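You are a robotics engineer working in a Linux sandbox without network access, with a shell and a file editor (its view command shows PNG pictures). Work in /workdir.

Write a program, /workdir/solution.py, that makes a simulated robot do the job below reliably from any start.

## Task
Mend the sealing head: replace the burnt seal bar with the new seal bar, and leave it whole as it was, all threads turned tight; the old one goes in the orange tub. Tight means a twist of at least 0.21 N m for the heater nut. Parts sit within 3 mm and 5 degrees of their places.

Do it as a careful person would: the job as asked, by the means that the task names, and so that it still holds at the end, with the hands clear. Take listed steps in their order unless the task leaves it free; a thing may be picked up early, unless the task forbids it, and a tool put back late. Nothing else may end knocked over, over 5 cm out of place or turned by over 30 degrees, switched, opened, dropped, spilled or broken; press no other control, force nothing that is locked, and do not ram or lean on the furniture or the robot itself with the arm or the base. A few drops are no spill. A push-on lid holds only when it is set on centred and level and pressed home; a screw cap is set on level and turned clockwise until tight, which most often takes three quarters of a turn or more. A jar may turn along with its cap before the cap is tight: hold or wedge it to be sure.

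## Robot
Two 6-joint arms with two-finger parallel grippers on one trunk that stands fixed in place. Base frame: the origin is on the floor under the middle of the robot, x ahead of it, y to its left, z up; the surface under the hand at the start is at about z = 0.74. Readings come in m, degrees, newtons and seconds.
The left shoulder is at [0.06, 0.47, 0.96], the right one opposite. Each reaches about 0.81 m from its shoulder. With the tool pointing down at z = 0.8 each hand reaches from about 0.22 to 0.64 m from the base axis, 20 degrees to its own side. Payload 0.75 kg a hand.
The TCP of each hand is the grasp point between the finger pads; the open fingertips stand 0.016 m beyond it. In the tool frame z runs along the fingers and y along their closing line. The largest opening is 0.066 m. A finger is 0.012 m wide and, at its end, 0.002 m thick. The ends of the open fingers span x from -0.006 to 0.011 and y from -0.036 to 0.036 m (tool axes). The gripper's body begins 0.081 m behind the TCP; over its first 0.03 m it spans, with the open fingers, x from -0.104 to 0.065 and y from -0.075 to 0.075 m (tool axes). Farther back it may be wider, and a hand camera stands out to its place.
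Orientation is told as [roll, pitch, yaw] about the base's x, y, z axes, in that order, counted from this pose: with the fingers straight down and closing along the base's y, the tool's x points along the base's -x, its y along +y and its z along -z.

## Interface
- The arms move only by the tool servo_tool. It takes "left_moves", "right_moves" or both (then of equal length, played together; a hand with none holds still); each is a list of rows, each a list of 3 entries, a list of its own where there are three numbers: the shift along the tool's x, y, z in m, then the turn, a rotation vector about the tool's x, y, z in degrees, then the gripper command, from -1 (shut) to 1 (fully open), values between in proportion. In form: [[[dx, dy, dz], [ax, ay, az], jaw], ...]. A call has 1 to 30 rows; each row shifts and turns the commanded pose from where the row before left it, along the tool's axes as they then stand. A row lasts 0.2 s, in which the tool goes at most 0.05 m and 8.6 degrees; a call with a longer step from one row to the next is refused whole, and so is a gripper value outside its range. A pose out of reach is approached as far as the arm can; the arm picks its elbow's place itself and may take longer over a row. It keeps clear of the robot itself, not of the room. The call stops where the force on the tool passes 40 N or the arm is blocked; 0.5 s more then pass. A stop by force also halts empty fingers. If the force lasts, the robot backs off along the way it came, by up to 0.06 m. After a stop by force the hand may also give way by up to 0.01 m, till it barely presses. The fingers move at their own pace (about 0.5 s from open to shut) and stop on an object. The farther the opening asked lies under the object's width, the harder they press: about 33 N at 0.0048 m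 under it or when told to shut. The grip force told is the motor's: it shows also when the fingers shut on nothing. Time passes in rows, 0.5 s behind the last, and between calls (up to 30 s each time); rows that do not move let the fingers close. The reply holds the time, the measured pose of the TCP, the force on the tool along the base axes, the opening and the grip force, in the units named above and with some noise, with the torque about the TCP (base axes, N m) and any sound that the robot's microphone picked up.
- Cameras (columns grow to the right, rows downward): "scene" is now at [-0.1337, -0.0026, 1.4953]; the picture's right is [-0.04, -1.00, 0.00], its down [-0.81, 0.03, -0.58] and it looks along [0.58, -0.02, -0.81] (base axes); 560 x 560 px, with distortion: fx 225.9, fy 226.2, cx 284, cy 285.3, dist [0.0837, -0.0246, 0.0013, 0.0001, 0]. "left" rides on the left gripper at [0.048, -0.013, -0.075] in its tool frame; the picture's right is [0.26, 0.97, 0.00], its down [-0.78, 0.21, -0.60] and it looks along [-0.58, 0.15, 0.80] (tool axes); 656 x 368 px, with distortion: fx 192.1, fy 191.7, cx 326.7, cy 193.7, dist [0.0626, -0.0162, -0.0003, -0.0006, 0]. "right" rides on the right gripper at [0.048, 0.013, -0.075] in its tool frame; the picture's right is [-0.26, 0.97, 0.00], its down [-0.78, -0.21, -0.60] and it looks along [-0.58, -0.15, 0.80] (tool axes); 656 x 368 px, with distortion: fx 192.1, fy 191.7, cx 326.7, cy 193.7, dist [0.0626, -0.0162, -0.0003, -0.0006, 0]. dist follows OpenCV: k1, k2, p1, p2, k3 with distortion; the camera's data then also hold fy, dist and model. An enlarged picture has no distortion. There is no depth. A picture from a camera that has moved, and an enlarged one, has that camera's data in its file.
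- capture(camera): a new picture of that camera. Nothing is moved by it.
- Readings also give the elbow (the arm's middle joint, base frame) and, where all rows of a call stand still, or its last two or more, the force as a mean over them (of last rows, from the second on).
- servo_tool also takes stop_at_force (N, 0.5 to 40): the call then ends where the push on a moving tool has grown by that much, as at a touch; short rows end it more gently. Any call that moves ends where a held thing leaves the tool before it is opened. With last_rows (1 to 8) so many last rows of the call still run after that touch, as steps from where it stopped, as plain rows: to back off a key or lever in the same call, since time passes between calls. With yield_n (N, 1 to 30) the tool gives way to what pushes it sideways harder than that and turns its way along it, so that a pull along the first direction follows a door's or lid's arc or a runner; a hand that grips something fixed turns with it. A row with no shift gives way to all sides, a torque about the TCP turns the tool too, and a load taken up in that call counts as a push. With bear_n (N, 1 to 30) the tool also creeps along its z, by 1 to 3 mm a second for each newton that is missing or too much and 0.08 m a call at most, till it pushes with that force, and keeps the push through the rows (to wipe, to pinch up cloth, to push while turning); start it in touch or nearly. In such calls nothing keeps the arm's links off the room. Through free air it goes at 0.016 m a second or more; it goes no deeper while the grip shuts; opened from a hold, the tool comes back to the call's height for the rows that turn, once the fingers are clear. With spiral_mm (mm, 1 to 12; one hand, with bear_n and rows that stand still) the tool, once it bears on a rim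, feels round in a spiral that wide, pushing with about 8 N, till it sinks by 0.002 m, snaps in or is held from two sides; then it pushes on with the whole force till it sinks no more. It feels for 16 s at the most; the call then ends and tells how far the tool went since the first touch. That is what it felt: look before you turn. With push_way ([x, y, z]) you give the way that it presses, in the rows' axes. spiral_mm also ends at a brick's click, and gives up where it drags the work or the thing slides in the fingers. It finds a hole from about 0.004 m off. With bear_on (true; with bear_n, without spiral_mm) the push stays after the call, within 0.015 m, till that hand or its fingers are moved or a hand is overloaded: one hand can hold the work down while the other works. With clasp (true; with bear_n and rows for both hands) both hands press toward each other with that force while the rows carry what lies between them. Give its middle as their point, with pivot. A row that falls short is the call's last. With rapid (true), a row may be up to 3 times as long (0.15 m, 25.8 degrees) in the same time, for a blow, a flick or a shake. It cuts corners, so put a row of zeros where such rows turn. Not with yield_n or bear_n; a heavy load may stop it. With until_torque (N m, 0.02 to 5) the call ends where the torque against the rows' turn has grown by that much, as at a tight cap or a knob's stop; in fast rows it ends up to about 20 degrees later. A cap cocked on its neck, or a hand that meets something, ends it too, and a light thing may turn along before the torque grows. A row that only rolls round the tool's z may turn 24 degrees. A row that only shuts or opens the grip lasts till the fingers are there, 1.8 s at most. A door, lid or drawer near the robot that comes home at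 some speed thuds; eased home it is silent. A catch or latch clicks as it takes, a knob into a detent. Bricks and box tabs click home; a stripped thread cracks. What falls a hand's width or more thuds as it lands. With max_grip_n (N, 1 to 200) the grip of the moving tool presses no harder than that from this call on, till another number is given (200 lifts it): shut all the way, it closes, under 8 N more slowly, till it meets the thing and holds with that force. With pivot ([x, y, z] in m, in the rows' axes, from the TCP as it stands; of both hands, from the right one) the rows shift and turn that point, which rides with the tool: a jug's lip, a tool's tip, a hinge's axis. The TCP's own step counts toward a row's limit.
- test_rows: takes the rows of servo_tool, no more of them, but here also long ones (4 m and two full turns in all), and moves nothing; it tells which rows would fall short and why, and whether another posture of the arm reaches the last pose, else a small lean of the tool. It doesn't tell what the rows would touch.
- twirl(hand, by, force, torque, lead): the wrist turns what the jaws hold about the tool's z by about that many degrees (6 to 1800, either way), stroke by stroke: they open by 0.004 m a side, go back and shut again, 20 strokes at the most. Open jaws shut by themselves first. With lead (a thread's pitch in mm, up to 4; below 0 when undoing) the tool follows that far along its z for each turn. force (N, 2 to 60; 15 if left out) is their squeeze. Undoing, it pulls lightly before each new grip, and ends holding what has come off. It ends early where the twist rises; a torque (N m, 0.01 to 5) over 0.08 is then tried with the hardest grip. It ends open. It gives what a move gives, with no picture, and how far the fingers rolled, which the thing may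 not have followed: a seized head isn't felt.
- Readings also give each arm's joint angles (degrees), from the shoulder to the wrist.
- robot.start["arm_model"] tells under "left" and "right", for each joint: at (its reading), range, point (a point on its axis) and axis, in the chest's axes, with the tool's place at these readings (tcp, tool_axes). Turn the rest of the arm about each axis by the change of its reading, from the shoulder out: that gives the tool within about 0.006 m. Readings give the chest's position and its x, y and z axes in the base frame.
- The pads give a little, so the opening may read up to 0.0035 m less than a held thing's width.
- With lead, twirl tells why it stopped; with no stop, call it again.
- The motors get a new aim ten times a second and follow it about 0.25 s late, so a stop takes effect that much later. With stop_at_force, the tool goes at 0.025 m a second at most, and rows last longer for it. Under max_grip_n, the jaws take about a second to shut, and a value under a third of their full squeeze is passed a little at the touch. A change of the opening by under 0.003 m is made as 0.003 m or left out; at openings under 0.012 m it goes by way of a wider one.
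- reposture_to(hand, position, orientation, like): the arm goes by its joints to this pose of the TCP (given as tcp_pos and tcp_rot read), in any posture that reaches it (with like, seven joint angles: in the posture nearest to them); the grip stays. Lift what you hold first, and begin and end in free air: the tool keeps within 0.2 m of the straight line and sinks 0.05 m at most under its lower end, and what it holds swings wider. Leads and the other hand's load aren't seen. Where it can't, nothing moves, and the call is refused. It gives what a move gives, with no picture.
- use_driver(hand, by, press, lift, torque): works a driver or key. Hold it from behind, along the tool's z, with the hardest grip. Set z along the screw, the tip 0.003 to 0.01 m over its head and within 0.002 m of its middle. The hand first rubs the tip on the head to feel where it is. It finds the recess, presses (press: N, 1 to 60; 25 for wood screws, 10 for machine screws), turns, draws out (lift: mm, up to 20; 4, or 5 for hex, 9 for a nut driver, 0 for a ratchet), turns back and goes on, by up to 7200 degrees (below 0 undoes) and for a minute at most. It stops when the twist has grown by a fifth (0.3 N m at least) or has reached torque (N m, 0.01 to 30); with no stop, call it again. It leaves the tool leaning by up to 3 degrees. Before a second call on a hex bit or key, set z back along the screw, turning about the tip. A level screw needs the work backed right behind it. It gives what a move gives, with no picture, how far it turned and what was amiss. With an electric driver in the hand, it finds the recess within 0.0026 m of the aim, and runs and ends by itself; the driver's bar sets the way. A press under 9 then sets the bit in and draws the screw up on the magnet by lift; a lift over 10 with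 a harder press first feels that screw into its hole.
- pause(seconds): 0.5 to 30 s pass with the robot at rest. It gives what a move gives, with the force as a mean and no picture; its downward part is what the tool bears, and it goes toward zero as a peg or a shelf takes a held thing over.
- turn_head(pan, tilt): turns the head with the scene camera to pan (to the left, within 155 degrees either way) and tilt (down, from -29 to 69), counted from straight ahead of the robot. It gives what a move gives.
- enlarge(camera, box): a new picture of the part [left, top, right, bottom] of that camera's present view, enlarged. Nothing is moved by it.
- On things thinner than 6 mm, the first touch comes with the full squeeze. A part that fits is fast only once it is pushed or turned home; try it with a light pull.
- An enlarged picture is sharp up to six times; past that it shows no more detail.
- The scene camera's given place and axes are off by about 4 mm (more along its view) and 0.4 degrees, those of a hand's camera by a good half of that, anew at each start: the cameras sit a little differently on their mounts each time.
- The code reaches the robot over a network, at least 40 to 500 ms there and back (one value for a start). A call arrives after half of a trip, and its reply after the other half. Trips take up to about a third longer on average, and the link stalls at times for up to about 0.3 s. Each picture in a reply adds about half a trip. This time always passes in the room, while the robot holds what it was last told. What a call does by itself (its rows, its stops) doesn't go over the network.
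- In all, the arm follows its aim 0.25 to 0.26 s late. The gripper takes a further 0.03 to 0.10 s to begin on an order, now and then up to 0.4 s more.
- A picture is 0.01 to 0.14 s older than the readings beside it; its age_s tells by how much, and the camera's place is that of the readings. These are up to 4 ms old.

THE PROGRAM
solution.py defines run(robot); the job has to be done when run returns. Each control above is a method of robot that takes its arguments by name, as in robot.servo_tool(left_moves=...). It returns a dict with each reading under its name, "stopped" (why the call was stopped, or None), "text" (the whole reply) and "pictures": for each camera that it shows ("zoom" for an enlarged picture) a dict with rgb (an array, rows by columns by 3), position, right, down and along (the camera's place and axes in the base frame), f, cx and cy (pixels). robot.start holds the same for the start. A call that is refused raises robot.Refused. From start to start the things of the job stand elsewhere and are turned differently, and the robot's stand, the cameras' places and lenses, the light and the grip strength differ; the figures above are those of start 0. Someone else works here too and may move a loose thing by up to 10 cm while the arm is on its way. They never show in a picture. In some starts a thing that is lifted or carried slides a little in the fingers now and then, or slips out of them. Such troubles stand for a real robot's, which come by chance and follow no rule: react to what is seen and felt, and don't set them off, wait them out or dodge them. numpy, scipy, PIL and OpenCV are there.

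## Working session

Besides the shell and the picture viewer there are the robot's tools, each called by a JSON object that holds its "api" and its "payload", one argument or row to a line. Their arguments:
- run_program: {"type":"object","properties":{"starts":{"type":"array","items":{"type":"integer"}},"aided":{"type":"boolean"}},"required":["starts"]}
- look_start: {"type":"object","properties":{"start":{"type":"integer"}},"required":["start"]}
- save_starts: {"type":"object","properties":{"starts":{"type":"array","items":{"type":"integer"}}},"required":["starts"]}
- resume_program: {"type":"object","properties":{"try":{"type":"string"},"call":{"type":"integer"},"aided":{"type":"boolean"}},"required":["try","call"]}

Start 0 reads:
time_s: 0.0
left_tcp_pos: [0.3535, 0.2232, 1.0298]
left_tcp_rot: [0.3, 0.4, -0.1]
left_contact_force: [-0.2, -0.4, 0.1]
left_wrist_torque: [0.01, 0.02, -0.04]
left_grip_width: 0.066
left_grasp_force: 0.0
left_joint angles: [40.0, 5.2, 0.0, 89.4, 0.1, 85.9, 39.9]
left_elbow: [0.1261, 0.4151, 1.2532]
right_tcp_pos: [0.3387, -0.1016, 1.0081]
right_tcp_rot: [-0.6, 0.4, 0.1]
right_contact_force: [-0.6, -0.8, 0.1]
right_wrist_torque: [0.0, -0.02, 0.02]
right_grip_width: 0.066
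right_grasp_force: 0.0
right_joint angles: [52.9, 21.3, 0.0, 70.6, 0.0, 88.8, 52.8]
right_elbow: [0.159, -0.3388, 1.218]
chest position: [-0.0, -0.0001, 0.9602]
chest axes: [[1.0, 0.0, 0.0], [0.0, 1.0, 0.0], [0.0, 0.0, 1.0]]
head pan, tilt: [-2.1, 54.5]
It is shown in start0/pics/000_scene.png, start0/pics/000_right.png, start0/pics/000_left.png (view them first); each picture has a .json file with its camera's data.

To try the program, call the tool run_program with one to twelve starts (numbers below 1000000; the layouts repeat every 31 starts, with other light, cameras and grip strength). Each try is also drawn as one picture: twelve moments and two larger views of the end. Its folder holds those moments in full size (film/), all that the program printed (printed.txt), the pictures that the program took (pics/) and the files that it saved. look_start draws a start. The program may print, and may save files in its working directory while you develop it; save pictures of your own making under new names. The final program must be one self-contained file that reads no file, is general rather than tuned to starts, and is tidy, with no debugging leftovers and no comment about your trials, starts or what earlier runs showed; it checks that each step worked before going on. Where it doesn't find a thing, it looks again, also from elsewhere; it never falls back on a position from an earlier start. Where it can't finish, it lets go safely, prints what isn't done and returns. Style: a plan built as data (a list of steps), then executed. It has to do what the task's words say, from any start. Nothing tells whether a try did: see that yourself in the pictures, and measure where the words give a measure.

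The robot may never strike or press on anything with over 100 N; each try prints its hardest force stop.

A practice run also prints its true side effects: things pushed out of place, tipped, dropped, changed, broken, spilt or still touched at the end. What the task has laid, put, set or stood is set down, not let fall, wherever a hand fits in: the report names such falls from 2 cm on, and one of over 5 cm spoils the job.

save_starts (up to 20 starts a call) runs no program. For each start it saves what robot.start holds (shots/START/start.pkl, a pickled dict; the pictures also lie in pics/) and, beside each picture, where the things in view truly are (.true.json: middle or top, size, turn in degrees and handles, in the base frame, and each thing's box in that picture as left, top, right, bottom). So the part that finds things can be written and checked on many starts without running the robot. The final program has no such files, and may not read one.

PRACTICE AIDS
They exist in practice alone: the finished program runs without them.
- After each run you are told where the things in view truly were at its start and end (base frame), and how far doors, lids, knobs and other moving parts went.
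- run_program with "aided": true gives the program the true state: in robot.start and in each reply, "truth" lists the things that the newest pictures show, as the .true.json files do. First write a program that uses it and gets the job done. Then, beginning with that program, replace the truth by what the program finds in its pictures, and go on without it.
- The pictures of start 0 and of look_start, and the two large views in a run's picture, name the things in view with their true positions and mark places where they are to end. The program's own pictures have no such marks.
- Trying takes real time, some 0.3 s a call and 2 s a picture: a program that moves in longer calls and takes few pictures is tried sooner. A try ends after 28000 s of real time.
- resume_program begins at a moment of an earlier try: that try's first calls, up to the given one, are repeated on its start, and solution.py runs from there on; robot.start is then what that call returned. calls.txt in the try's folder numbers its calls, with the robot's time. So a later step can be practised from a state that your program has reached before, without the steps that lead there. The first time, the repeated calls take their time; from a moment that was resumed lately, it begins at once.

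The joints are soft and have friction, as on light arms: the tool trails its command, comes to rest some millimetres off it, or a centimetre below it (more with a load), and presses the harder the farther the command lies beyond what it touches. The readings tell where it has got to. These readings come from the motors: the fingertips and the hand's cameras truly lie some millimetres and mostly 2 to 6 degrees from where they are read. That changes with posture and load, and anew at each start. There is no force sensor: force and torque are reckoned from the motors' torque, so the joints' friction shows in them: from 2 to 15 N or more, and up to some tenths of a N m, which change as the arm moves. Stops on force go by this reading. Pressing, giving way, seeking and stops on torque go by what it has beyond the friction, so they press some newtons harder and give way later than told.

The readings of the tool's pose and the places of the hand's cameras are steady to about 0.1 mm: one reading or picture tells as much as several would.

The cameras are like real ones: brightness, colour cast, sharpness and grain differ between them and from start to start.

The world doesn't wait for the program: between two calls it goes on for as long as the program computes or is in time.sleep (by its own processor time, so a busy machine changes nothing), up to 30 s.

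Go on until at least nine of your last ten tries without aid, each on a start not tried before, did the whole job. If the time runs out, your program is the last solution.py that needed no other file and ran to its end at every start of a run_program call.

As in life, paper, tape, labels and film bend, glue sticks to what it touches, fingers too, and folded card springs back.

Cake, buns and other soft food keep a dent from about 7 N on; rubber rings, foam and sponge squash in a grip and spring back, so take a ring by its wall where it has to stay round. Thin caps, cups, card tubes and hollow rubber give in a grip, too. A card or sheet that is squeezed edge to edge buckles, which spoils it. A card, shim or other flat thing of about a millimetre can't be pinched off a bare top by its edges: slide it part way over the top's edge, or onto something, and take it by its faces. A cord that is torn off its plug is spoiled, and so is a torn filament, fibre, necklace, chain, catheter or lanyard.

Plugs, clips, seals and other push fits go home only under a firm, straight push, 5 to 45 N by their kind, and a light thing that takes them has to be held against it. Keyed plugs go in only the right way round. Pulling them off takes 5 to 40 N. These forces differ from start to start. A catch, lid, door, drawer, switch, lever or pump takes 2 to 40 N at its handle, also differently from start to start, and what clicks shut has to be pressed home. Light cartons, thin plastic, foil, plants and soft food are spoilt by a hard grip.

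```bash
cd /workdir; ls -laR . | head -50; nproc; free -g; python3 -V; python3 -c "import cv2, scipy, numpy; print(cv2.__version__, scipy.__version__, numpy.__version__)"
```

```text
.:
total 16
drwxr-xr-x  4 agent agent 4096 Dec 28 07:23 .
drwxr-xr-x 22 root  root  4096 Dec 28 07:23 ..
drwxr-xr-x  2 agent agent 4096 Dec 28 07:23 pics
drwxr-xr-x  3 agent agent 4096 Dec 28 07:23 start0

./pics:
total 8
drwxr-xr-x 2 agent agent 4096 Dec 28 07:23 .
drwxr-xr-x 4 agent agent 4096 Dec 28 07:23 ..

./start0:
total 12
drwxr-xr-x 3 agent agent 4096 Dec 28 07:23 .
drwxr-xr-x 4 agent agent 4096 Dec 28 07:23 ..
drwxr-xr-x 2 agent agent 4096 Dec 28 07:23 pics

./start0/pics:
total 1244
drwxr-xr-x 2 agent agent   4096 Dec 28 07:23 .
drwxr-xr-x 3 agent agent   4096 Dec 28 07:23 ..
-rw-r--r-- 1 agent agent    276 Jan  1  1970 000_left.json
-rw-r--r-- 1 agent agent 390487 Jan  1  1970 000_left.png
-rw-r--r-- 1 agent agent    279 Jan  1  1970 000_right.json
-rw-r--r-- 1 agent agent 358641 Jan  1  1970 000_right.png
-rw-r--r-- 1 agent agent    278 Jan  1  1970 000_scene.json
-rw-r--r-- 1 agent agent 496919 Jan  1  1970 000_scene.png
2
               total        used        free      shared  buff/cache   available
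Mem:               3           0           3           0           0           3
Swap:              0           0           0
Python 3.13.15
4.12.0 1.16.1 2.3.5
```

View /workdir/start0/pics/000_scene.png

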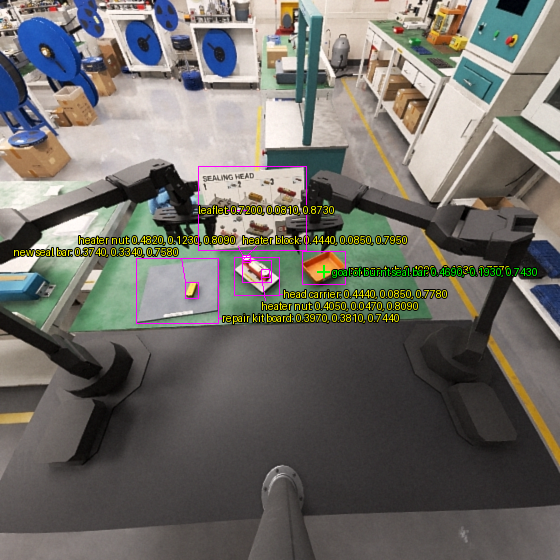

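View /workdir/start0/pics/000_right.png

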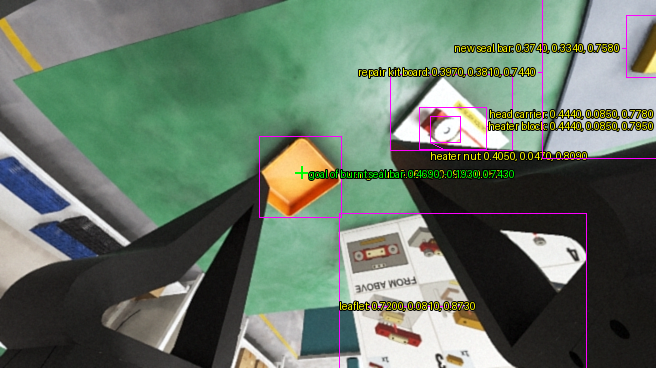

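View /workdir/start0/pics/000_left.png

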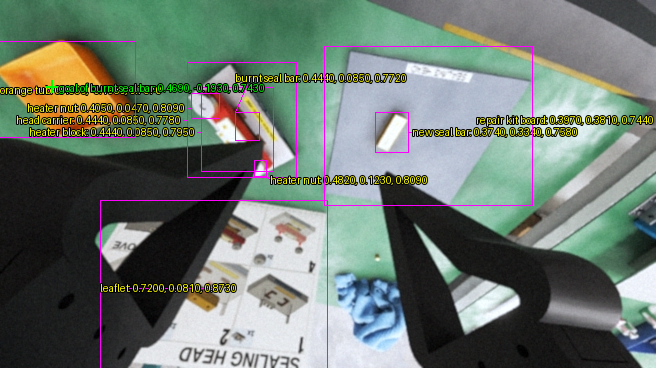

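{"api": "save_starts", "payload": {
  "starts": [0,1,2,3,4,5,6,7,8,9,10,11,12,13,14,15,16,17,18,19]
}}

```text
shots/0: start.pkl, pics/000_scene.true.json, pics/000_right.true.json, pics/000_left.true.json
shots/1: start.pkl, pics/000_scene.true.json, pics/000_right.true.json, pics/000_left.true.json
shots/2: start.pkl, pics/000_scene.true.json, pics/000_right.true.json, pics/000_left.true.json
shots/3: start.pkl, pics/000_scene.true.json, pics/000_right.true.json, pics/000_left.true.json
shots/4: start.pkl, pics/000_scene.true.json, pics/000_right.true.json, pics/000_left.true.json
shots/5: start.pkl, pics/000_scene.true.json, pics/000_right.true.json, pics/000_left.true.json
shots/6: start.pkl, pics/000_scene.true.json, pics/000_right.true.json, pics/000_left.true.json
shots/7: start.pkl, pics/000_scene.true.json, pics/000_right.true.json, pics/000_left.true.json
shots/8: start.pkl, pics/000_scene.true.json, pics/000_right.true.json, pics/000_left.true.json
shots/9: start.pkl, pics/000_scene.true.json, pics/000_right.true.json, pics/000_left.true.json
shots/10: start.pkl, pics/000_scene.true.json, pics/000_right.true.json, pics/000_left.true.json
shots/11: start.pkl, pics/000_scene.true.json, pics/000_right.true.json, pics/000_left.true.json
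shots/12: start.pkl, pics/000_scene.true.json, pics/000_right.true.json, pics/000_left.true.json
shots/13: start.pkl, pics/000_scene.true.json, pics/000_right.true.json, pics/000_left.true.json
shots/14: start.pkl, pics/000_scene.true.json, pics/000_right.true.json, pics/000_left.true.json
shots/15: start.pkl, pics/000_scene.true.json, pics/000_right.true.json, pics/000_left.true.json
shots/16: start.pkl, pics/000_scene.true.json, pics/000_right.true.json, pics/000_left.true.json
shots/17: start.pkl, pics/000_scene.true.json, pics/000_right.true.json, pics/000_left.true.json
shots/18: start.pkl, pics/000_scene.true.json, pics/000_right.true.json, pics/000_left.true.json
shots/19: start.pkl, pics/000_scene.true.json, pics/000_right.true.json, pics/000_left.true.json
```

```bash
cd /workdir; cat start0/pics/*.json; ls -R shots | head -30; cat shots/0/pics/*scene*.true.json
```

```text
{"position": [0.3062, 0.2097, 1.1049], "right": [-0.2537, 0.9673, 0.006], "down": [0.7802, 0.2009, 0.5925], "along": [0.5718, 0.155, -0.8056], "f": 192.1, "cx": 326.7, "cy": 193.7, "fy": 191.7, "dist": [0.0626, -0.0162, -0.0003, -0.0006, 0], "model": "radial", "age_s": 0.032}{"position": [0.2922, -0.088, 1.083], "right": [0.2557, 0.9667, -0.0123], "down": [0.7799, -0.1987, 0.5935], "along": [0.5713, -0.1612, -0.8047], "f": 192.1, "cx": 326.7, "cy": 193.7, "fy": 191.7, "dist": [0.0626, -0.0162, -0.0003, -0.0006, 0], "model": "radial", "age_s": 0.052}{"position": [-0.1337, -0.0026, 1.4953], "right": [-0.0362, -0.9993, 0.0], "down": [-0.8136, 0.0295, -0.5807], "along": [0.5803, -0.021, -0.8141], "f": 225.9, "cx": 284.0, "cy": 285.3, "fy": 226.2, "dist": [0.0837, -0.0246, 0.0013, 0.0001, 0], "model": "radial", "age_s": 0.035}shots:
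0
1
10
11
12
13
14
15
16
17
18
19
2
3
4
5
6
7
8
9

shots/0:
pics
start.pkl

shots/0/pics:
000_left.json
000_left.png
000_left.true.json
{"time_s": 0.0, "things": [{"name": "head carrier", "centre": [0.444, 0.085, 0.778], "size": [0.17, 0.096, 0.076], "yaw": -135.0, "tilt": 0, "foot_top_z": [0.74, 0.816], "box": [234, 257, 279, 295]}, {"name": "new seal bar", "centre": [0.374, 0.334, 0.758], "size": [0.06, 0.024, 0.02], "yaw": -7.0, "tilt": 0, "foot_top_z": [0.748, 0.768], "box": [185, 282, 198, 298]}, {"name": "heater block", "centre": [0.444, 0.085, 0.795], "size": [0.14, 0.03, 0.026], "yaw": -135.0, "tilt": 0, "foot_top_z": [0.782, 0.808], "box": [242, 260, 271, 282]}, {"name": "heater nut", "centre": [0.482, 0.123, 0.809], "size": [0.029, 0.029, 0.018], "yaw": -135.0, "tilt": 0, "foot_top_z": [0.8, 0.818], "box": [242, 255, 250, 262]}, {"name": "heater nut", "centre": [0.405, 0.047, 0.809], "size": [0.029, 0.029, 0.018], "yaw": -135.0, "tilt": 0, "foot_top_z": [0.8, 0.818], "box": [261, 269, 269, 277]}, {"name": "burnt seal bar", "centre": [0.444, 0.085, 0.772], "size": [0.06, 0.024, 0.02], "yaw": -135.0, "tilt": 0, "foot_top_z": [0.762, 0.782]}, {"name": "orange tub", "top": [0.469, -0.193, 0.743], "size": [0.13, 0.09], "yaw": -61.0}, {"name": "orange tub", "centre": [0.469, -0.193, 0.757], "size": [0.15, 0.11, 0.035], "yaw": -61.0, "tilt": 0, "foot_top_z": [0.74, 0.775], "box": [302, 251, 345, 284]}, {"name": "repair kit board", "centre": [0.397, 0.381, 0.744], "size": [0.28, 0.26, 0.008], "yaw": -83.0, "tilt": 0, "foot_top_z": [0.74, 0.748], "box": [136, 258, 218, 323]}, {"name": "leaflet", "centre": [0.72, 0.081, 0.873], "size": [0.42, 0.193, 0.265], "yaw": -84.0, "tilt": 0, "foot_top_z": [0.74, 1.005], "box": [198, 166, 306, 250]}]}
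```

{"api": "save_starts", "payload": {
  "starts": [20,21,22,23,24,25,26,27,28,29,30]
}}

```text
shots/20: start.pkl, pics/000_scene.true.json, pics/000_right.true.json, pics/000_left.true.json
shots/21: start.pkl, pics/000_scene.true.json, pics/000_right.true.json, pics/000_left.true.json
shots/22: start.pkl, pics/000_scene.true.json, pics/000_right.true.json, pics/000_left.true.json
shots/23: start.pkl, pics/000_scene.true.json, pics/000_right.true.json, pics/000_left.true.json
shots/24: start.pkl, pics/000_scene.true.json, pics/000_right.true.json, pics/000_left.true.json
shots/25: start.pkl, pics/000_scene.true.json, pics/000_right.true.json, pics/000_left.true.json
shots/26: start.pkl, pics/000_scene.true.json, pics/000_right.true.json, pics/000_left.true.json
shots/27: start.pkl, pics/000_scene.true.json, pics/000_right.true.json, pics/000_left.true.json
shots/28: start.pkl, pics/000_scene.true.json, pics/000_right.true.json, pics/000_left.true.json
shots/29: start.pkl, pics/000_scene.true.json, pics/000_right.true.json, pics/000_left.true.json
shots/30: start.pkl, pics/000_scene.true.json, pics/000_right.true.json, pics/000_left.true.json
```

```bash
cd /workdir; python3 -c "
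import pickle
d=pickle.load(open('shots/0/start.pkl','rb'))
for k,v in d.items():
    if k=='pictures':
        for c,p in v.items():
            print(c,{kk:(vv if kk!='rgb' else vv.shape) for kk,vv in p.items()})
    else: print(k,':',v)
"
python3 -c "
import json
for s in range(31):
    try:
        t=json.load(open(f'shots/{s}/pics/000_scene.true.json'))['things']
    except Exception as e: continue
    print(s)
    for x in t: print('   ',x['name'],x.get('centre',x.get('top')),x['size'],x['yaw'])
" | head -150
```

```text
stopped : None
text : time_s: 0.0
left_tcp_pos: [0.3535, 0.2232, 1.0298]
left_tcp_rot: [0.3, 0.4, -0.1]
left_contact_force: [-0.2, -0.4, 0.1]
left_wrist_torque: [0.01, 0.02, -0.04]
left_grip_width: 0.066
left_grasp_force: 0.0
left_joint angles: [40.0, 5.2, 0.0, 89.4, 0.1, 85.9, 39.9]
left_elbow: [0.1261, 0.4151, 1.2532]
right_tcp_pos: [0.3387, -0.1016, 1.0081]
right_tcp_rot: [-0.6, 0.4, 0.1]
right_contact_force: [-0.6, -0.8, 0.1]
right_wrist_torque: [0.0, -0.02, 0.02]
right_grip_width: 0.066
right_grasp_force: 0.0
right_joint angles: [52.9, 21.3, 0.0, 70.6, 0.0, 88.8, 52.8]
right_elbow: [0.159, -0.3388, 1.218]
chest position: [-0.0, -0.0001, 0.9602]
chest axes: [[1.0, 0.0, 0.0], [0.0, 1.0, 0.0], [0.0, 0.0, 1.0]]
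head pan, tilt: [-2.1, 54.5]
time_s : 0.0
left_tcp_pos : [0.3535, 0.2232, 1.0298]
left_tcp_rot : [0.3, 0.4, -0.1]
left_contact_force : [-0.2, -0.4, 0.1]
left_wrist_torque : [0.01, 0.02, -0.04]
left_grip_width : 0.066
left_grasp_force : 0.0
left_joint angles : [40.0, 5.2, 0.0, 89.4, 0.1, 85.9, 39.9]
left_elbow : [0.1261, 0.4151, 1.2532]
right_tcp_pos : [0.3387, -0.1016, 1.0081]
right_tcp_rot : [-0.6, 0.4, 0.1]
right_contact_force : [-0.6, -0.8, 0.1]
right_wrist_torque : [0.0, -0.02, 0.02]
right_grip_width : 0.066
right_grasp_force : 0.0
right_joint angles : [52.9, 21.3, 0.0, 70.6, 0.0, 88.8, 52.8]
right_elbow : [0.159, -0.3388, 1.218]
chest position : [-0.0, -0.0001, 0.9602]
chest axes : [[1.0, 0.0, 0.0], [0.0, 1.0, 0.0], [0.0, 0.0, 1.0]]
head pan, tilt : [-2.1, 54.5]
scene {'position': array([-0.1337, -0.0026,  1.4953]), 'right': array([-0.0362, -0.9993,  0.    ]), 'down': array([-0.8136,  0.0295, -0.5807]), 'along': array([ 0.5803, -0.021 , -0.8141]), 'f': 225.9, 'cx': 284.0, 'cy': 285.3, 'fy': 226.2, 'dist': array([ 0.0837, -0.0246,  0.0013,  0.0001,  0.    ]), 'model': 'radial', 'age_s': 0.035, 'rgb': (560, 560, 3)}
right {'position': array([ 0.2922, -0.088 ,  1.083 ]), 'right': array([ 0.2557,  0.9667, -0.0123]), 'down': array([ 0.7799, -0.1987,  0.5935]), 'along': array([ 0.5713, -0.1612, -0.8047]), 'f': 192.1, 'cx': 326.7, 'cy': 193.7, 'fy': 191.7, 'dist': array([ 0.0626, -0.0162, -0.0003, -0.0006,  0.    ]), 'model': 'radial', 'age_s': 0.052, 'rgb': (368, 656, 3)}
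left {'position': array([0.3062, 0.2097, 1.1049]), 'right': array([-0.2537,  0.9673,  0.006 ]), 'down': array([0.7802, 0.2009, 0.5925]), 'along': array([ 0.5718,  0.155 , -0.8056]), 'f': 192.1, 'cx': 326.7, 'cy': 193.7, 'fy': 191.7, 'dist': array([ 0.0626, -0.0162, -0.0003, -0.0006,  0.    ]), 'model': 'radial', 'age_s': 0.032, 'rgb': (368, 656, 3)}
arm_model : {'left': {'at': [40.01, 5.16, 0.01, 89.42, 0.08, 85.95, 39.86], 'range': [[-175.0, 175.0], [-104.0, 70.0], [0.0, 0.0], [2.0, 178.0], [-175.0, 175.0], [-105.0, 126.0], [-175.0, 175.0]], 'point': [[0.06, 0.47, -0.0481], [0.06, 0.47, 0.0], [0.06, 0.47, 0.0], [0.1261, 0.4145, 0.2934], [0.2788, 0.2864, 0.2775], [0.3551, 0.2223, 0.2695], [0.3543, 0.2228, 0.1647]], 'axis': [[0.0, 0.0, -1.0], [0.6429, 0.766, 0.0], [0.0, 0.0, 0.0], [0.6429, 0.766, 0.0], [-0.7635, 0.6408, 0.0799], [0.6428, 0.766, -0.0013], [0.0079, -0.0049, 1.0]], 'slides': [False, False, False, False, False, False, False], 'tcp': [0.3536, 0.2233, 0.0697], 'tool_axes': [[-1.0, 0.0016, 0.0071], [0.0017, 1.0, 0.0049], [-0.0071, 0.0049, -1.0]]}, 'right': {'at': [52.89, 21.33, 0.0, 70.61, 0.0, 88.79, 52.78], 'range': [[-175.0, 175.0], [-104.0, 70.0], [0.0, 0.0], [2.0, 178.0], [-175.0, 175.0], [-105.0, 126.0], [-175.0, 175.0]], 'point': [[0.06, -0.47, -0.048], [0.06, -0.47, 0.0], [0.06, -0.47, 0.0], [0.1593, -0.3387, 0.2578], [0.2799, -0.1793, 0.251], [0.3402, -0.0996, 0.2476], [0.3394, -0.1007, 0.1429]], 'axis': [[0.0, 0.0, 1.0], [-0.7975, 0.6034, 0.0], [0.0, 0.0, 0.0], [-0.7975, 0.6034, 0.0], [0.603, 0.797, -0.0339], [-0.7975, 0.6034, 0.0], [-0.0077, -0.0102, -0.9999]], 'slides': [False, False, False, False, False, False, False], 'tcp': [0.3388, -0.1017, 0.0479], 'tool_axes': [[-1.0, -0.001, 0.0069], [-0.001, 0.9999, -0.0102], [-0.0069, -0.0102, -0.9999]]}}
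0
    head carrier [0.444, 0.085, 0.778] [0.17, 0.096, 0.076] -135.0
    new seal bar [0.374, 0.334, 0.758] [0.06, 0.024, 0.02] -7.0
    heater block [0.444, 0.085, 0.795] [0.14, 0.03, 0.026] -135.0
    heater nut [0.482, 0.123, 0.809] [0.029, 0.029, 0.018] -135.0
    heater nut [0.405, 0.047, 0.809] [0.029, 0.029, 0.018] -135.0
    burnt seal bar [0.444, 0.085, 0.772] [0.06, 0.024, 0.02] -135.0
    orange tub [0.469, -0.193, 0.743] [0.13, 0.09] -61.0
    orange tub [0.469, -0.193, 0.757] [0.15, 0.11, 0.035] -61.0
    repair kit board [0.397, 0.381, 0.744] [0.28, 0.26, 0.008] -83.0
    leaflet [0.72, 0.081, 0.873] [0.42, 0.193, 0.265] -84.0
1
    head carrier [0.401, 0.031, 0.778] [0.17, 0.096, 0.076] -50.0
    new seal bar [0.34, 0.331, 0.754] [0.06, 0.024, 0.02] 146.0
    heater block [0.401, 0.031, 0.795] [0.14, 0.03, 0.026] -50.0
    heater nut [0.367, 0.072, 0.809] [0.029, 0.029, 0.018] -50.0
    heater nut [0.435, -0.011, 0.809] [0.029, 0.029, 0.018] -50.0
    burnt seal bar [0.401, 0.031, 0.772] [0.06, 0.024, 0.02] -50.0
    orange tub [0.463, -0.211, 0.743] [0.13, 0.09] -94.0
    orange tub [0.463, -0.211, 0.757] [0.15, 0.11, 0.035] -94.0
2
    head carrier [0.503, 0.131, 0.778] [0.17, 0.096, 0.076] -20.0
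    new seal bar [0.428, 0.382, 0.758] [0.06, 0.024, 0.02] 81.0
    heater block [0.503, 0.131, 0.795] [0.14, 0.03, 0.026] -20.0
    heater nut [0.452, 0.149, 0.809] [0.029, 0.029, 0.018] -20.0
    heater nut [0.554, 0.112, 0.809] [0.029, 0.029, 0.018] -20.0
    orange tub [0.45, -0.194, 0.743] [0.13, 0.09] -102.0
    orange tub [0.45, -0.194, 0.757] [0.15, 0.11, 0.035] -102.0
    repair kit board [0.458, 0.424, 0.744] [0.28, 0.26, 0.008] -100.0
3
    head carrier [0.378, 0.089, 0.778] [0.17, 0.096, 0.076] -38.0
    new seal bar [0.396, 0.293, 0.758] [0.06, 0.024, 0.02] -113.0
    heater block [0.378, 0.089, 0.795] [0.14, 0.03, 0.026] -38.0
    heater nut [0.336, 0.122, 0.809] [0.029, 0.029, 0.018] -38.0
    heater nut [0.421, 0.056, 0.809] [0.029, 0.029, 0.018] -38.0
    burnt seal bar [0.378, 0.089, 0.772] [0.06, 0.024, 0.02] -38.0
    orange tub [0.386, -0.213, 0.743] [0.13, 0.09] -94.0
    orange tub [0.386, -0.213, 0.757] [0.15, 0.11, 0.035] -94.0
    repair kit board [0.373, 0.391, 0.744] [0.28, 0.26, 0.008] -95.0
    leaflet [0.7, 0.057, 0.873] [0.42, 0.193, 0.265] -78.0
    air filter [0.66, 0.46, 0.747] [0.013, 0.013, 0.015] 96.0
4
    head carrier [0.375, 0.039, 0.778] [0.17, 0.096, 0.076] -114.0
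    new seal bar [0.289, 0.31, 0.758] [0.06, 0.024, 0.02] 39.0
    heater block [0.375, 0.039, 0.795] [0.14, 0.03, 0.026] -114.0
    heater nut [0.396, 0.088, 0.809] [0.029, 0.029, 0.018] -114.0
    heater nut [0.353, -0.011, 0.809] [0.029, 0.029, 0.018] -114.0
    burnt seal bar [0.375, 0.039, 0.772] [0.06, 0.024, 0.02] -114.0
    orange tub [0.395, -0.239, 0.743] [0.13, 0.09] -87.0
    orange tub [0.395, -0.239, 0.757] [0.15, 0.11, 0.035] -87.0
    repair kit board [0.411, 0.384, 0.744] [0.28, 0.26, 0.008] -87.0
    leaflet [0.68, 0.047, 0.873] [0.42, 0.193, 0.265] -95.0
5
    head carrier [0.333, -0.092, 0.778] [0.17, 0.096, 0.076] -105.0
    new seal bar [0.455, 0.198, 0.758] [0.06, 0.024, 0.02] -35.0
    heater block [0.333, -0.092, 0.795] [0.14, 0.03, 0.026] -105.0
    heater nut [0.347, -0.04, 0.809] [0.029, 0.029, 0.018] -105.0
    heater nut [0.319, -0.144, 0.809] [0.029, 0.029, 0.018] -105.0
    burnt seal bar [0.333, -0.092, 0.772] [0.06, 0.024, 0.02] -105.0
    orange tub [0.341, -0.305, 0.743] [0.13, 0.09] -101.0
    repair kit board [0.371, 0.329, 0.744] [0.28, 0.26, 0.008] -86.0
    orange tub [0.341, -0.305, 0.757] [0.15, 0.11, 0.035] -101.0
    leaflet [0.686, 0.056, 0.873] [0.42, 0.193, 0.265] -90.0
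6
    head carrier [0.446, -0.087, 0.778] [0.17, 0.096, 0.076] -100.0
    new seal bar [0.31, 0.138, 0.756] [0.06, 0.024, 0.02] -101.0
    heater block [0.446, -0.087, 0.795] [0.14, 0.03, 0.026] -100.0
    heater nut [0.456, -0.034, 0.809] [0.029, 0.029, 0.018] -100.0
    heater nut [0.437, -0.14, 0.809] [0.029, 0.029, 0.018] -100.0
    burnt seal bar [0.446, -0.087, 0.772] [0.06, 0.024, 0.02] -100.0
    orange tub [0.41, -0.324, 0.743] [0.13, 0.09] -66.0
    orange tub [0.41, -0.324, 0.757] [0.15, 0.11, 0.035] -66.0
    repair kit board [0.396, 0.29, 0.744] [0.28, 0.26, 0.008] -90.0
    leaflet [0.722, 0.001, 0.873] [0.42, 0.193, 0.265] -98.0
7
    head carrier [0.389, -0.019, 0.778] [0.17, 0.096, 0.076] -82.0
    new seal bar [0.473, 0.206, 0.758] [0.06, 0.024, 0.02] 62.0
    heater block [0.389, -0.019, 0.795] [0.14, 0.03, 0.026] -82.0
    heater nut [0.381, 0.035, 0.809] [0.029, 0.029, 0.018] -82.0
    heater nut [0.396, -0.072, 0.809] [0.029, 0.029, 0.018] -82.0
    burnt seal bar [0.389, -0.019, 0.772] [0.06, 0.024, 0.02] -82.0
    orange tub [0.447, -0.343, 0.743] [0.13, 0.09] -96.0
    orange tub [0.447, -0.343, 0.757] [0.15, 0.11, 0.035] -96.0
    repair kit board [0.487, 0.299, 0.744] [0.28, 0.26, 0.008] -86.0
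8
    head carrier [0.351, -0.045, 0.778] [0.17, 0.096, 0.076] -70.0
    new seal bar [0.362, 0.273, 0.758] [0.06, 0.024, 0.02] -49.0
    heater block [0.351, -0.045, 0.795] [0.14, 0.03, 0.026] -70.0
    heater nut [0.332, 0.005, 0.809] [0.029, 0.029, 0.018] -70.0
    heater nut [0.37, -0.096, 0.809] [0.029, 0.029, 0.018] -70.0
    burnt seal bar [0.351, -0.045, 0.772] [0.06, 0.024, 0.02] -70.0
    orange tub [0.42, -0.304, 0.743] [0.13, 0.09] -55.0
    orange tub [0.42, -0.304, 0.757] [0.15, 0.11, 0.035] -55.0
    repair kit board [0.426, 0.268, 0.744] [0.28, 0.26, 0.008] -85.0
    leaflet [0.722, -0.029, 0.873] [0.42, 0.193, 0.265] -88.0
9
    head carrier [0.411, -0.067, 0.778] [0.17, 0.096, 0.076] -40.0
    new seal bar [0.454, 0.125, 0.75] [0.06, 0.024, 0.02] 24.0
    heater block [0.411, -0.067, 0.795] [0.14, 0.03, 0.026] -40.0
    heater nut [0.37, -0.032, 0.809] [0.029, 0.029, 0.018] -40.0
    heater nut [0.452, -0.101, 0.809] [0.029, 0.029, 0.018] -40.0
    burnt seal bar [0.411, -0.067, 0.772] [0.06, 0.024, 0.02] -40.0
    orange tub [0.347, -0.315, 0.743] [0.13, 0.09] -67.0
    orange tub [0.347, -0.315, 0.757] [0.15, 0.11, 0.035] -67.0
    repair kit board [0.342, 0.311, 0.744] [0.28, 0.26, 0.008] -88.0
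10
    head carrier [0.483, 0.06, 0.778] [0.17, 0.096, 0.076] -90.0
    new seal bar [0.344, 0.374, 0.758] [0.06, 0.024, 0.02] -130.0
    heater block [0.483, 0.06, 0.795] [0.14, 0.03, 0.026] -90.0
    heater nut [0.483, 0.114, 0.809] [0.029, 0.029, 0.018] -90.0
    heater nut [0.483, 0.006, 0.809] [0.029, 0.029, 0.018] -90.0
    burnt seal bar [0.483, 0.06, 0.772] [0.06, 0.024, 0.02] -90.0
    orange tub [0.483, -0.233, 0.743] [0.13, 0.09] -99.0
    orange tub [0.483, -0.233, 0.757] [0.15, 0.11, 0.035] -99.0
    repair kit board [0.444, 0.384, 0.744] [0.28, 0.26, 0.008] -95.0
11
    head carrier [0.516, 0.13, 0.778] [0.17, 0.096, 0.076] -53.0
    new seal bar [0.378, 0.197, 0.75] [0.06, 0.024, 0.02] 60.0
    heater block [0.516, 0.13, 0.795] [0.14, 0.03, 0.026] -53.0
    heater nut [0.483, 0.174, 0.809] [0.029, 0.029, 0.018] -53.0
    heater nut [0.548, 0.087, 0.809] [0.029, 0.029, 0.018] -53.0
    burnt seal bar [0.516, 0.13, 0.772] [0.06, 0.024, 0.02] -53.0
    orange tub [0.454, -0.226, 0.743] [0.13, 0.09] -113.0
    orange tub [0.454, -0.226, 0.757] [0.15, 0.11, 0.035] -113.0
    repair kit board [0.464, 0.391, 0.744] [0.28, 0.26, 0.008] -93.0
12
    head carrier [0.465, 0.072, 0.778] [0.17, 0.096, 0.076] -70.0
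    new seal bar [0.327, 0.228, 0.75] [0.06, 0.024, 0.02] -39.0
    heater block [0.465, 0.072, 0.795] [0.14, 0.03, 0.026] -70.0
    heater nut [0.447, 0.123, 0.809] [0.029, 0.029, 0.018] -70.0
    heater nut [0.484, 0.022, 0.809] [0.029, 0.029, 0.018] -70.0
    burnt seal bar [0.465, 0.072, 0.772] [0.06, 0.024, 0.02] -70.0
    orange tub [0.473, -0.242, 0.743] [0.13, 0.09] -108.0
    orange tub [0.473, -0.242, 0.757] [0.15, 0.11, 0.035] -108.0
    repair kit board [0.505, 0.334, 0.744] [0.28, 0.26, 0.008] -90.0
13
    head carrier [0.377, -0.019, 0.778] [0.17, 0.096, 0.076] -96.0
    new seal bar [0.478, 0.216, 0.758] [0.06, 0.024, 0.02] 2.0
    heater block [0.377, -0.019, 0.795] [0.14, 0.03, 0.026] -96.0
    heater nut [0.383, 0.035, 0.809] [0.029, 0.029, 0.018] -96.0
    heater nut [0.371, -0.072, 0.809] [0.029, 0.029, 0.018] -96.0
    burnt seal bar [0.377, -0.019, 0.772] [0.06, 0.024, 0.02] -96.0
    orange tub [0.413, -0.316, 0.743] [0.13, 0.09] -94.0
    repair kit board [0.438, 0.28, 0.744] [0.28, 0.26, 0.008] -80.0
    orange tub [0.413, -0.316, 0.757] [0.15, 0.11, 0.035] -94.0
14
    head carrier [0.437, -0.098, 0.778] [0.17, 0.096, 0.076] -121.0
    new seal bar [0.442, 0.158, 0.758] [0.06, 0.024, 0.02] -51.0
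    heater block [0.437, -0.098, 0.795] [0.14, 0.03, 0.026] -121.0
    heater nut [0.465, -0.052, 0.809] [0.029, 0.029, 0.018] -121.0Exception ignored on flushing sys.stdout:
BrokenPipeError: [Errno 32] Broken pipe
```

```bash
cd /workdir; python3 -c "
import json
for s in range(31):
    T={}
    for c in ['scene','left','right']:
        for x in json.load(open(f'shots/{s}/pics/000_{c}.true.json'))['things']:
            if 'centre' in x: T[(x['name'],tuple(x['centre']))]=x
    def g(n): return [(x['centre'],x['yaw'],x['tilt']) for k,x in T.items() if k[0]==n]
    print(s,'head',g('head carrier'),'new',g('new seal bar'),'tub',g('orange tub'),'board',g('repair kit board'),'leaf',g('leaflet'))
    o=[(k[0],k[1],x['size']) for k,x in T.items() if k[0] not in ('head carrier','new seal bar','orange tub','repair kit board','leaflet','heater nut','heater block','burnt seal bar')]
    if o: print('      other',o)
"
cat > /workdir/solution.py <<'E'
import numpy as np, pickle
from PIL import Image
def run(robot):
    r=robot.enlarge(camera='scene',box=[195,160,315,255])
    print(r['text'])
    r=robot.enlarge(camera='scene',box=[215,240,300,300])
    r=robot.enlarge(camera='scene',box=[130,240,230,330])
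    r=robot.enlarge(camera='left',box=[100,200,330,368])
    r=robot.enlarge(camera='right',box=[330,200,590,368])
    r=robot.enlarge(camera='left',box=[180,60,310,180])
    print({k:(v if k!='rgb' else v.shape) for k,v in r['pictures']['zoom'].items()})
E
```

```text
0 head [([0.444, 0.085, 0.778], -135.0, 0)] new [([0.374, 0.334, 0.758], -7.0, 0)] tub [([0.469, -0.193, 0.757], -61.0, 0)] board [([0.397, 0.381, 0.744], -83.0, 0)] leaf [([0.72, 0.081, 0.873], -84.0, 0)]
1 head [([0.401, 0.031, 0.778], -50.0, 0)] new [([0.34, 0.331, 0.754], 146.0, 26)] tub [([0.463, -0.211, 0.757], -94.0, 0)] board [] leaf []
2 head [([0.503, 0.131, 0.778], -20.0, 0)] new [([0.428, 0.382, 0.758], 81.0, 0)] tub [([0.45, -0.194, 0.757], -102.0, 0)] board [([0.458, 0.424, 0.744], -100.0, 0)] leaf []
3 head [([0.378, 0.089, 0.778], -38.0, 0)] new [([0.396, 0.293, 0.758], -113.0, 0)] tub [([0.386, -0.213, 0.757], -94.0, 0)] board [([0.373, 0.391, 0.744], -95.0, 0)] leaf [([0.7, 0.057, 0.873], -78.0, 0)]
      other [('air filter', (0.66, 0.46, 0.747), [0.013, 0.013, 0.015])]
4 head [([0.375, 0.039, 0.778], -114.0, 0)] new [([0.289, 0.31, 0.758], 39.0, 0)] tub [([0.395, -0.239, 0.757], -87.0, 0)] board [([0.411, 0.384, 0.744], -87.0, 0)] leaf [([0.68, 0.047, 0.873], -95.0, 0)]
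5 head [([0.333, -0.092, 0.778], -105.0, 0)] new [([0.455, 0.198, 0.758], -35.0, 0)] tub [([0.341, -0.305, 0.757], -101.0, 0)] board [([0.371, 0.329, 0.744], -86.0, 0)] leaf [([0.686, 0.056, 0.873], -90.0, 0)]
6 head [([0.446, -0.087, 0.778], -100.0, 0)] new [([0.31, 0.138, 0.756], -101.0, 11)] tub [([0.41, -0.324, 0.757], -66.0, 0)] board [([0.396, 0.29, 0.744], -90.0, 0)] leaf [([0.722, 0.001, 0.873], -98.0, 0)]
7 head [([0.389, -0.019, 0.778], -82.0, 0)] new [([0.473, 0.206, 0.758], 62.0, 0)] tub [([0.447, -0.343, 0.757], -96.0, 0)] board [([0.487, 0.299, 0.744], -86.0, 0)] leaf []
8 head [([0.351, -0.045, 0.778], -70.0, 0)] new [([0.362, 0.273, 0.758], -49.0, 0)] tub [([0.42, -0.304, 0.757], -55.0, 0)] board [([0.426, 0.268, 0.744], -85.0, 0)] leaf [([0.722, -0.029, 0.873], -88.0, 0)]
9 head [([0.411, -0.067, 0.778], -40.0, 0)] new [([0.454, 0.125, 0.75], 24.0, 0)] tub [([0.347, -0.315, 0.757], -67.0, 0)] board [([0.342, 0.311, 0.744], -88.0, 0)] leaf []
10 head [([0.483, 0.06, 0.778], -90.0, 0)] new [([0.344, 0.374, 0.758], -130.0, 0)] tub [([0.483, -0.233, 0.757], -99.0, 0)] board [([0.444, 0.384, 0.744], -95.0, 0)] leaf []
11 head [([0.516, 0.13, 0.778], -53.0, 0)] new [([0.378, 0.197, 0.75], 60.0, 0)] tub [([0.454, -0.226, 0.757], -113.0, 0)] board [([0.464, 0.391, 0.744], -93.0, 0)] leaf []
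12 head [([0.465, 0.072, 0.778], -70.0, 0)] new [([0.327, 0.228, 0.75], -39.0, 0)] tub [([0.473, -0.242, 0.757], -108.0, 0)] board [([0.505, 0.334, 0.744], -90.0, 0)] leaf []
13 head [([0.377, -0.019, 0.778], -96.0, 0)] new [([0.478, 0.216, 0.758], 2.0, 0)] tub [([0.413, -0.316, 0.757], -94.0, 0)] board [([0.438, 0.28, 0.744], -80.0, 0)] leaf []
14 head [([0.437, -0.098, 0.778], -121.0, 0)] new [([0.442, 0.158, 0.758], -51.0, 0)] tub [([0.393, -0.321, 0.757], -116.0, 0)] board [([0.397, 0.284, 0.744], -91.0, 0)] leaf [([0.664, 0.003, 0.873], -86.0, 0)]
15 head [([0.344, -0.022, 0.778], -90.0, 0)] new [([0.332, 0.24, 0.758], 30.0, 0)] tub [([0.431, -0.289, 0.757], -56.0, 0)] board [([0.429, 0.317, 0.744], -88.0, 0)] leaf []
16 head [([0.446, 0.045, 0.778], -59.0, 0)] new [([0.311, 0.196, 0.75], 144.0, 0)] tub [([0.394, -0.216, 0.757], -114.0, 0)] board [([0.444, 0.446, 0.744], -82.0, 0)] leaf []
17 head [([0.349, -0.087, 0.778], -57.0, 0)] new [([0.541, 0.017, 0.75], 175.0, 0)] tub [([0.468, -0.319, 0.757], -111.0, 0)] board [([0.413, 0.254, 0.744], -87.0, 0)] leaf [([0.742, -0.026, 0.873], -97.0, 0)]
18 head [([0.433, -0.076, 0.778], -122.0, 0)] new [([0.308, 0.221, 0.758], -110.0, 0)] tub [([0.42, -0.324, 0.757], -62.0, 0)] board [([0.43, 0.281, 0.744], -98.0, 0)] leaf [([0.742, -0.055, 0.873], -75.0, 0)]
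19 head [([0.395, -0.084, 0.778], -72.0, 0)] new [([0.521, 0.098, 0.75], 4.0, 0)] tub [([0.39, -0.331, 0.757], -68.0, 0)] board [([0.394, 0.292, 0.744], -93.0, 0)] leaf [([0.686, -0.05, 0.873], -94.0, 0)]
20 head [([0.332, 0.098, 0.778], -113.0, 0)] new [([0.338, 0.302, 0.758], -87.0, 0)] tub [([0.357, -0.216, 0.757], -90.0, 0)] board [([0.372, 0.386, 0.744], -96.0, 0)] leaf [([0.67, 0.093, 0.873], -91.0, 0)]
      other [('air filter', (0.66, 0.46, 0.747), [0.013, 0.013, 0.015])]
21 head [([0.378, -0.119, 0.778], -158.0, 0)] new [([0.299, 0.241, 0.758], 43.0, 0)] tub [([0.442, -0.32, 0.757], -80.0, 0)] board [([0.405, 0.295, 0.744], -92.0, 0)] leaf [([0.719, -0.042, 0.873], -98.0, 0)]
22 head [([0.472, 0.113, 0.778], -101.0, 0)] new [([0.315, 0.451, 0.758], -143.0, 0)] tub [([0.409, -0.161, 0.757], -72.0, 0)] board [([0.378, 0.42, 0.744], -94.0, 0)] leaf []
23 head [([0.431, -0.125, 0.778], -83.0, 0)] new [([0.463, 0.203, 0.758], 10.0, 0)] tub [([0.475, -0.311, 0.757], -94.0, 0)] board [([0.496, 0.299, 0.744], -96.0, 0)] leaf []
24 head [([0.362, -0.058, 0.778], -116.0, 0)] new [([0.425, 0.205, 0.758], 20.0, 0)] tub [([0.36, -0.296, 0.757], -83.0, 0)] board [([0.386, 0.275, 0.744], -101.0, 0)] leaf [([0.691, 0.004, 0.873], -92.0, 0)]
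25 head [([0.417, -0.08, 0.778], -77.0, 0)] new [([0.356, 0.185, 0.757], -144.0, 15)] tub [([0.465, -0.277, 0.757], -80.0, 0)] board [([0.496, 0.301, 0.744], -92.0, 0)] leaf []
26 head [([0.375, -0.001, 0.778], -115.0, 0)] new [([0.504, 0.11, 0.75], 114.0, 0)] tub [([0.34, -0.251, 0.757], -64.0, 0)] board [([0.387, 0.338, 0.744], -91.0, 0)] leaf [([0.682, 0.034, 0.873], -82.0, 0)]
27 head [([0.452, 0.064, 0.778], -71.0, 0)] new [([0.622, 0.103, 0.75], -148.0, 0)] tub [([0.513, -0.223, 0.757], -106.0, 0)] board [] leaf []
28 head [([0.517, -0.125, 0.778], -128.0, 0)] new [([0.56, 0.128, 0.75], 34.0, 0)] tub [([0.454, -0.329, 0.757], -90.0, 0)] board [([0.465, 0.299, 0.744], -80.0, 0)] leaf [([0.742, -0.012, 0.873], -90.0, 0)]
29 head [([0.462, 0.077, 0.778], -156.0, 0)] new [([0.612, 0.183, 0.756], 37.0, 13)] tub [([0.528, -0.284, 0.757], -91.0, 0)] board [] leaf []
30 head [([0.403, -0.107, 0.778], -115.0, 0)] new [([0.432, 0.086, 0.75], -101.0, 0)] tub [([0.377, -0.304, 0.757], -90.0, 0)] board [([0.356, 0.295, 0.744], -92.0, 0)] leaf [([0.671, -0.036, 0.873], -73.0, 0)]
```

{"api": "run_program", "payload": {
  "starts": [0]
}}

```text
start 0: the program ran to its end; ended at 4 s after 6 calls; force stops 0; side effects: none; picture: runs/003_start0/film.png
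truly, at the start (base frame, m): head carrier middle [0.444, 0.085, 0.778], turned -135.0 degrees; new seal bar middle [0.374, 0.334, 0.758], turned -7.0 degrees; heater block middle [0.444, 0.085, 0.795], turned -135.0 degrees; heater nut middle [0.482, 0.123, 0.809], turned -135.0 degrees; heater nut middle [0.405, 0.047, 0.809], turned -135.0 degrees; burnt seal bar middle [0.444, 0.085, 0.772], turned -135.0 degrees; orange tub top [0.469, -0.193, 0.743], turned -61.0 degrees; orange tub middle [0.469, -0.193, 0.757], turned -61.0 degrees; repair kit board middle [0.397, 0.381, 0.744], turned -83.0 degrees; leaflet middle [0.72, 0.081, 0.873], turned -84.0 degrees
truly, at the end (base frame, m): head carrier middle [0.444, 0.085, 0.778], turned -135.0 degrees; new seal bar middle [0.374, 0.334, 0.758], turned -7.0 degrees; heater block middle [0.444, 0.085, 0.795], turned -135.0 degrees; heater nut middle [0.482, 0.123, 0.809], turned -135.0 degrees; heater nut middle [0.405, 0.047, 0.809], turned -135.0 degrees; burnt seal bar middle [0.444, 0.085, 0.772], turned -135.0 degrees; orange tub top [0.469, -0.193, 0.743], turned -61.0 degrees; orange tub middle [0.469, -0.193, 0.757], turned -61.0 degrees; repair kit board middle [0.397, 0.381, 0.744], turned -83.0 degrees; leaflet middle [0.72, 0.081, 0.873], turned -84.0 degrees
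4.71 times; it has an f, cx and cy of its own
{'position': array([0.3061, 0.2097, 1.1049]), 'right': array([-0.2527,  0.9675,  0.0071]), 'down': array([0.7795, 0.1992, 0.594 ]), 'along': array([ 0.5733,  0.1557, -0.8044]), 'f': 611.5, 'cx': 580.3, 'cy': 415.4, 'age_s': 0.04, 'rgb': (373, 656, 3)}
```

```bash
cd /workdir; ls -R runs; cat runs/003_start0/calls.txt; cat runs/003_start0/printed.txt; cat runs/003_start0/pics/001*.json
```

```text
runs:
003_start0

runs/003_start0:
calls.txt
film
film.png
pics
printed.txt
solution.py

runs/003_start0/film:
00_0s.png
01_0s.png
02_0s.png
03_0s.png
04_0s.png
05_0s.png
06_4s.png
07_4s.png
08_4s.png
09_4s.png
10_4s.png
11_4s.png

runs/003_start0/pics:
000_left.json
000_left.png
000_right.json
000_right.png
000_scene.json
000_scene.png
001_zoom.json
001_zoom.png
002_zoom.json
002_zoom.png
003_zoom.json
003_zoom.png
004_zoom.json
004_zoom.png
005_zoom.json
005_zoom.png
006_zoom.json
006_zoom.png
1 0.2 s enlarge
2 0.8 s enlarge
3 1.4 s enlarge
4 2.1 s enlarge
5 2.9 s enlarge
6 3.6 s enlarge
4.71 times; it has an f, cx and cy of its own
{'position': array([0.3061, 0.2097, 1.1049]), 'right': array([-0.2527,  0.9675,  0.0071]), 'down': array([0.7795, 0.1992, 0.594 ]), 'along': array([ 0.5733,  0.1557, -0.8044]), 'f': 611.5, 'cx': 580.3, 'cy': 415.4, 'age_s': 0.04, 'rgb': (373, 656, 3)}
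{"position": [-0.1337, -0.0026, 1.4953], "right": [-0.0362, -0.9993, 0.0], "down": [-0.8136, 0.0295, -0.5807], "along": [0.5803, -0.021, -0.8141], "f": 1064.8, "cx": 414.2, "cy": 639.1, "age_s": 0.022}
```

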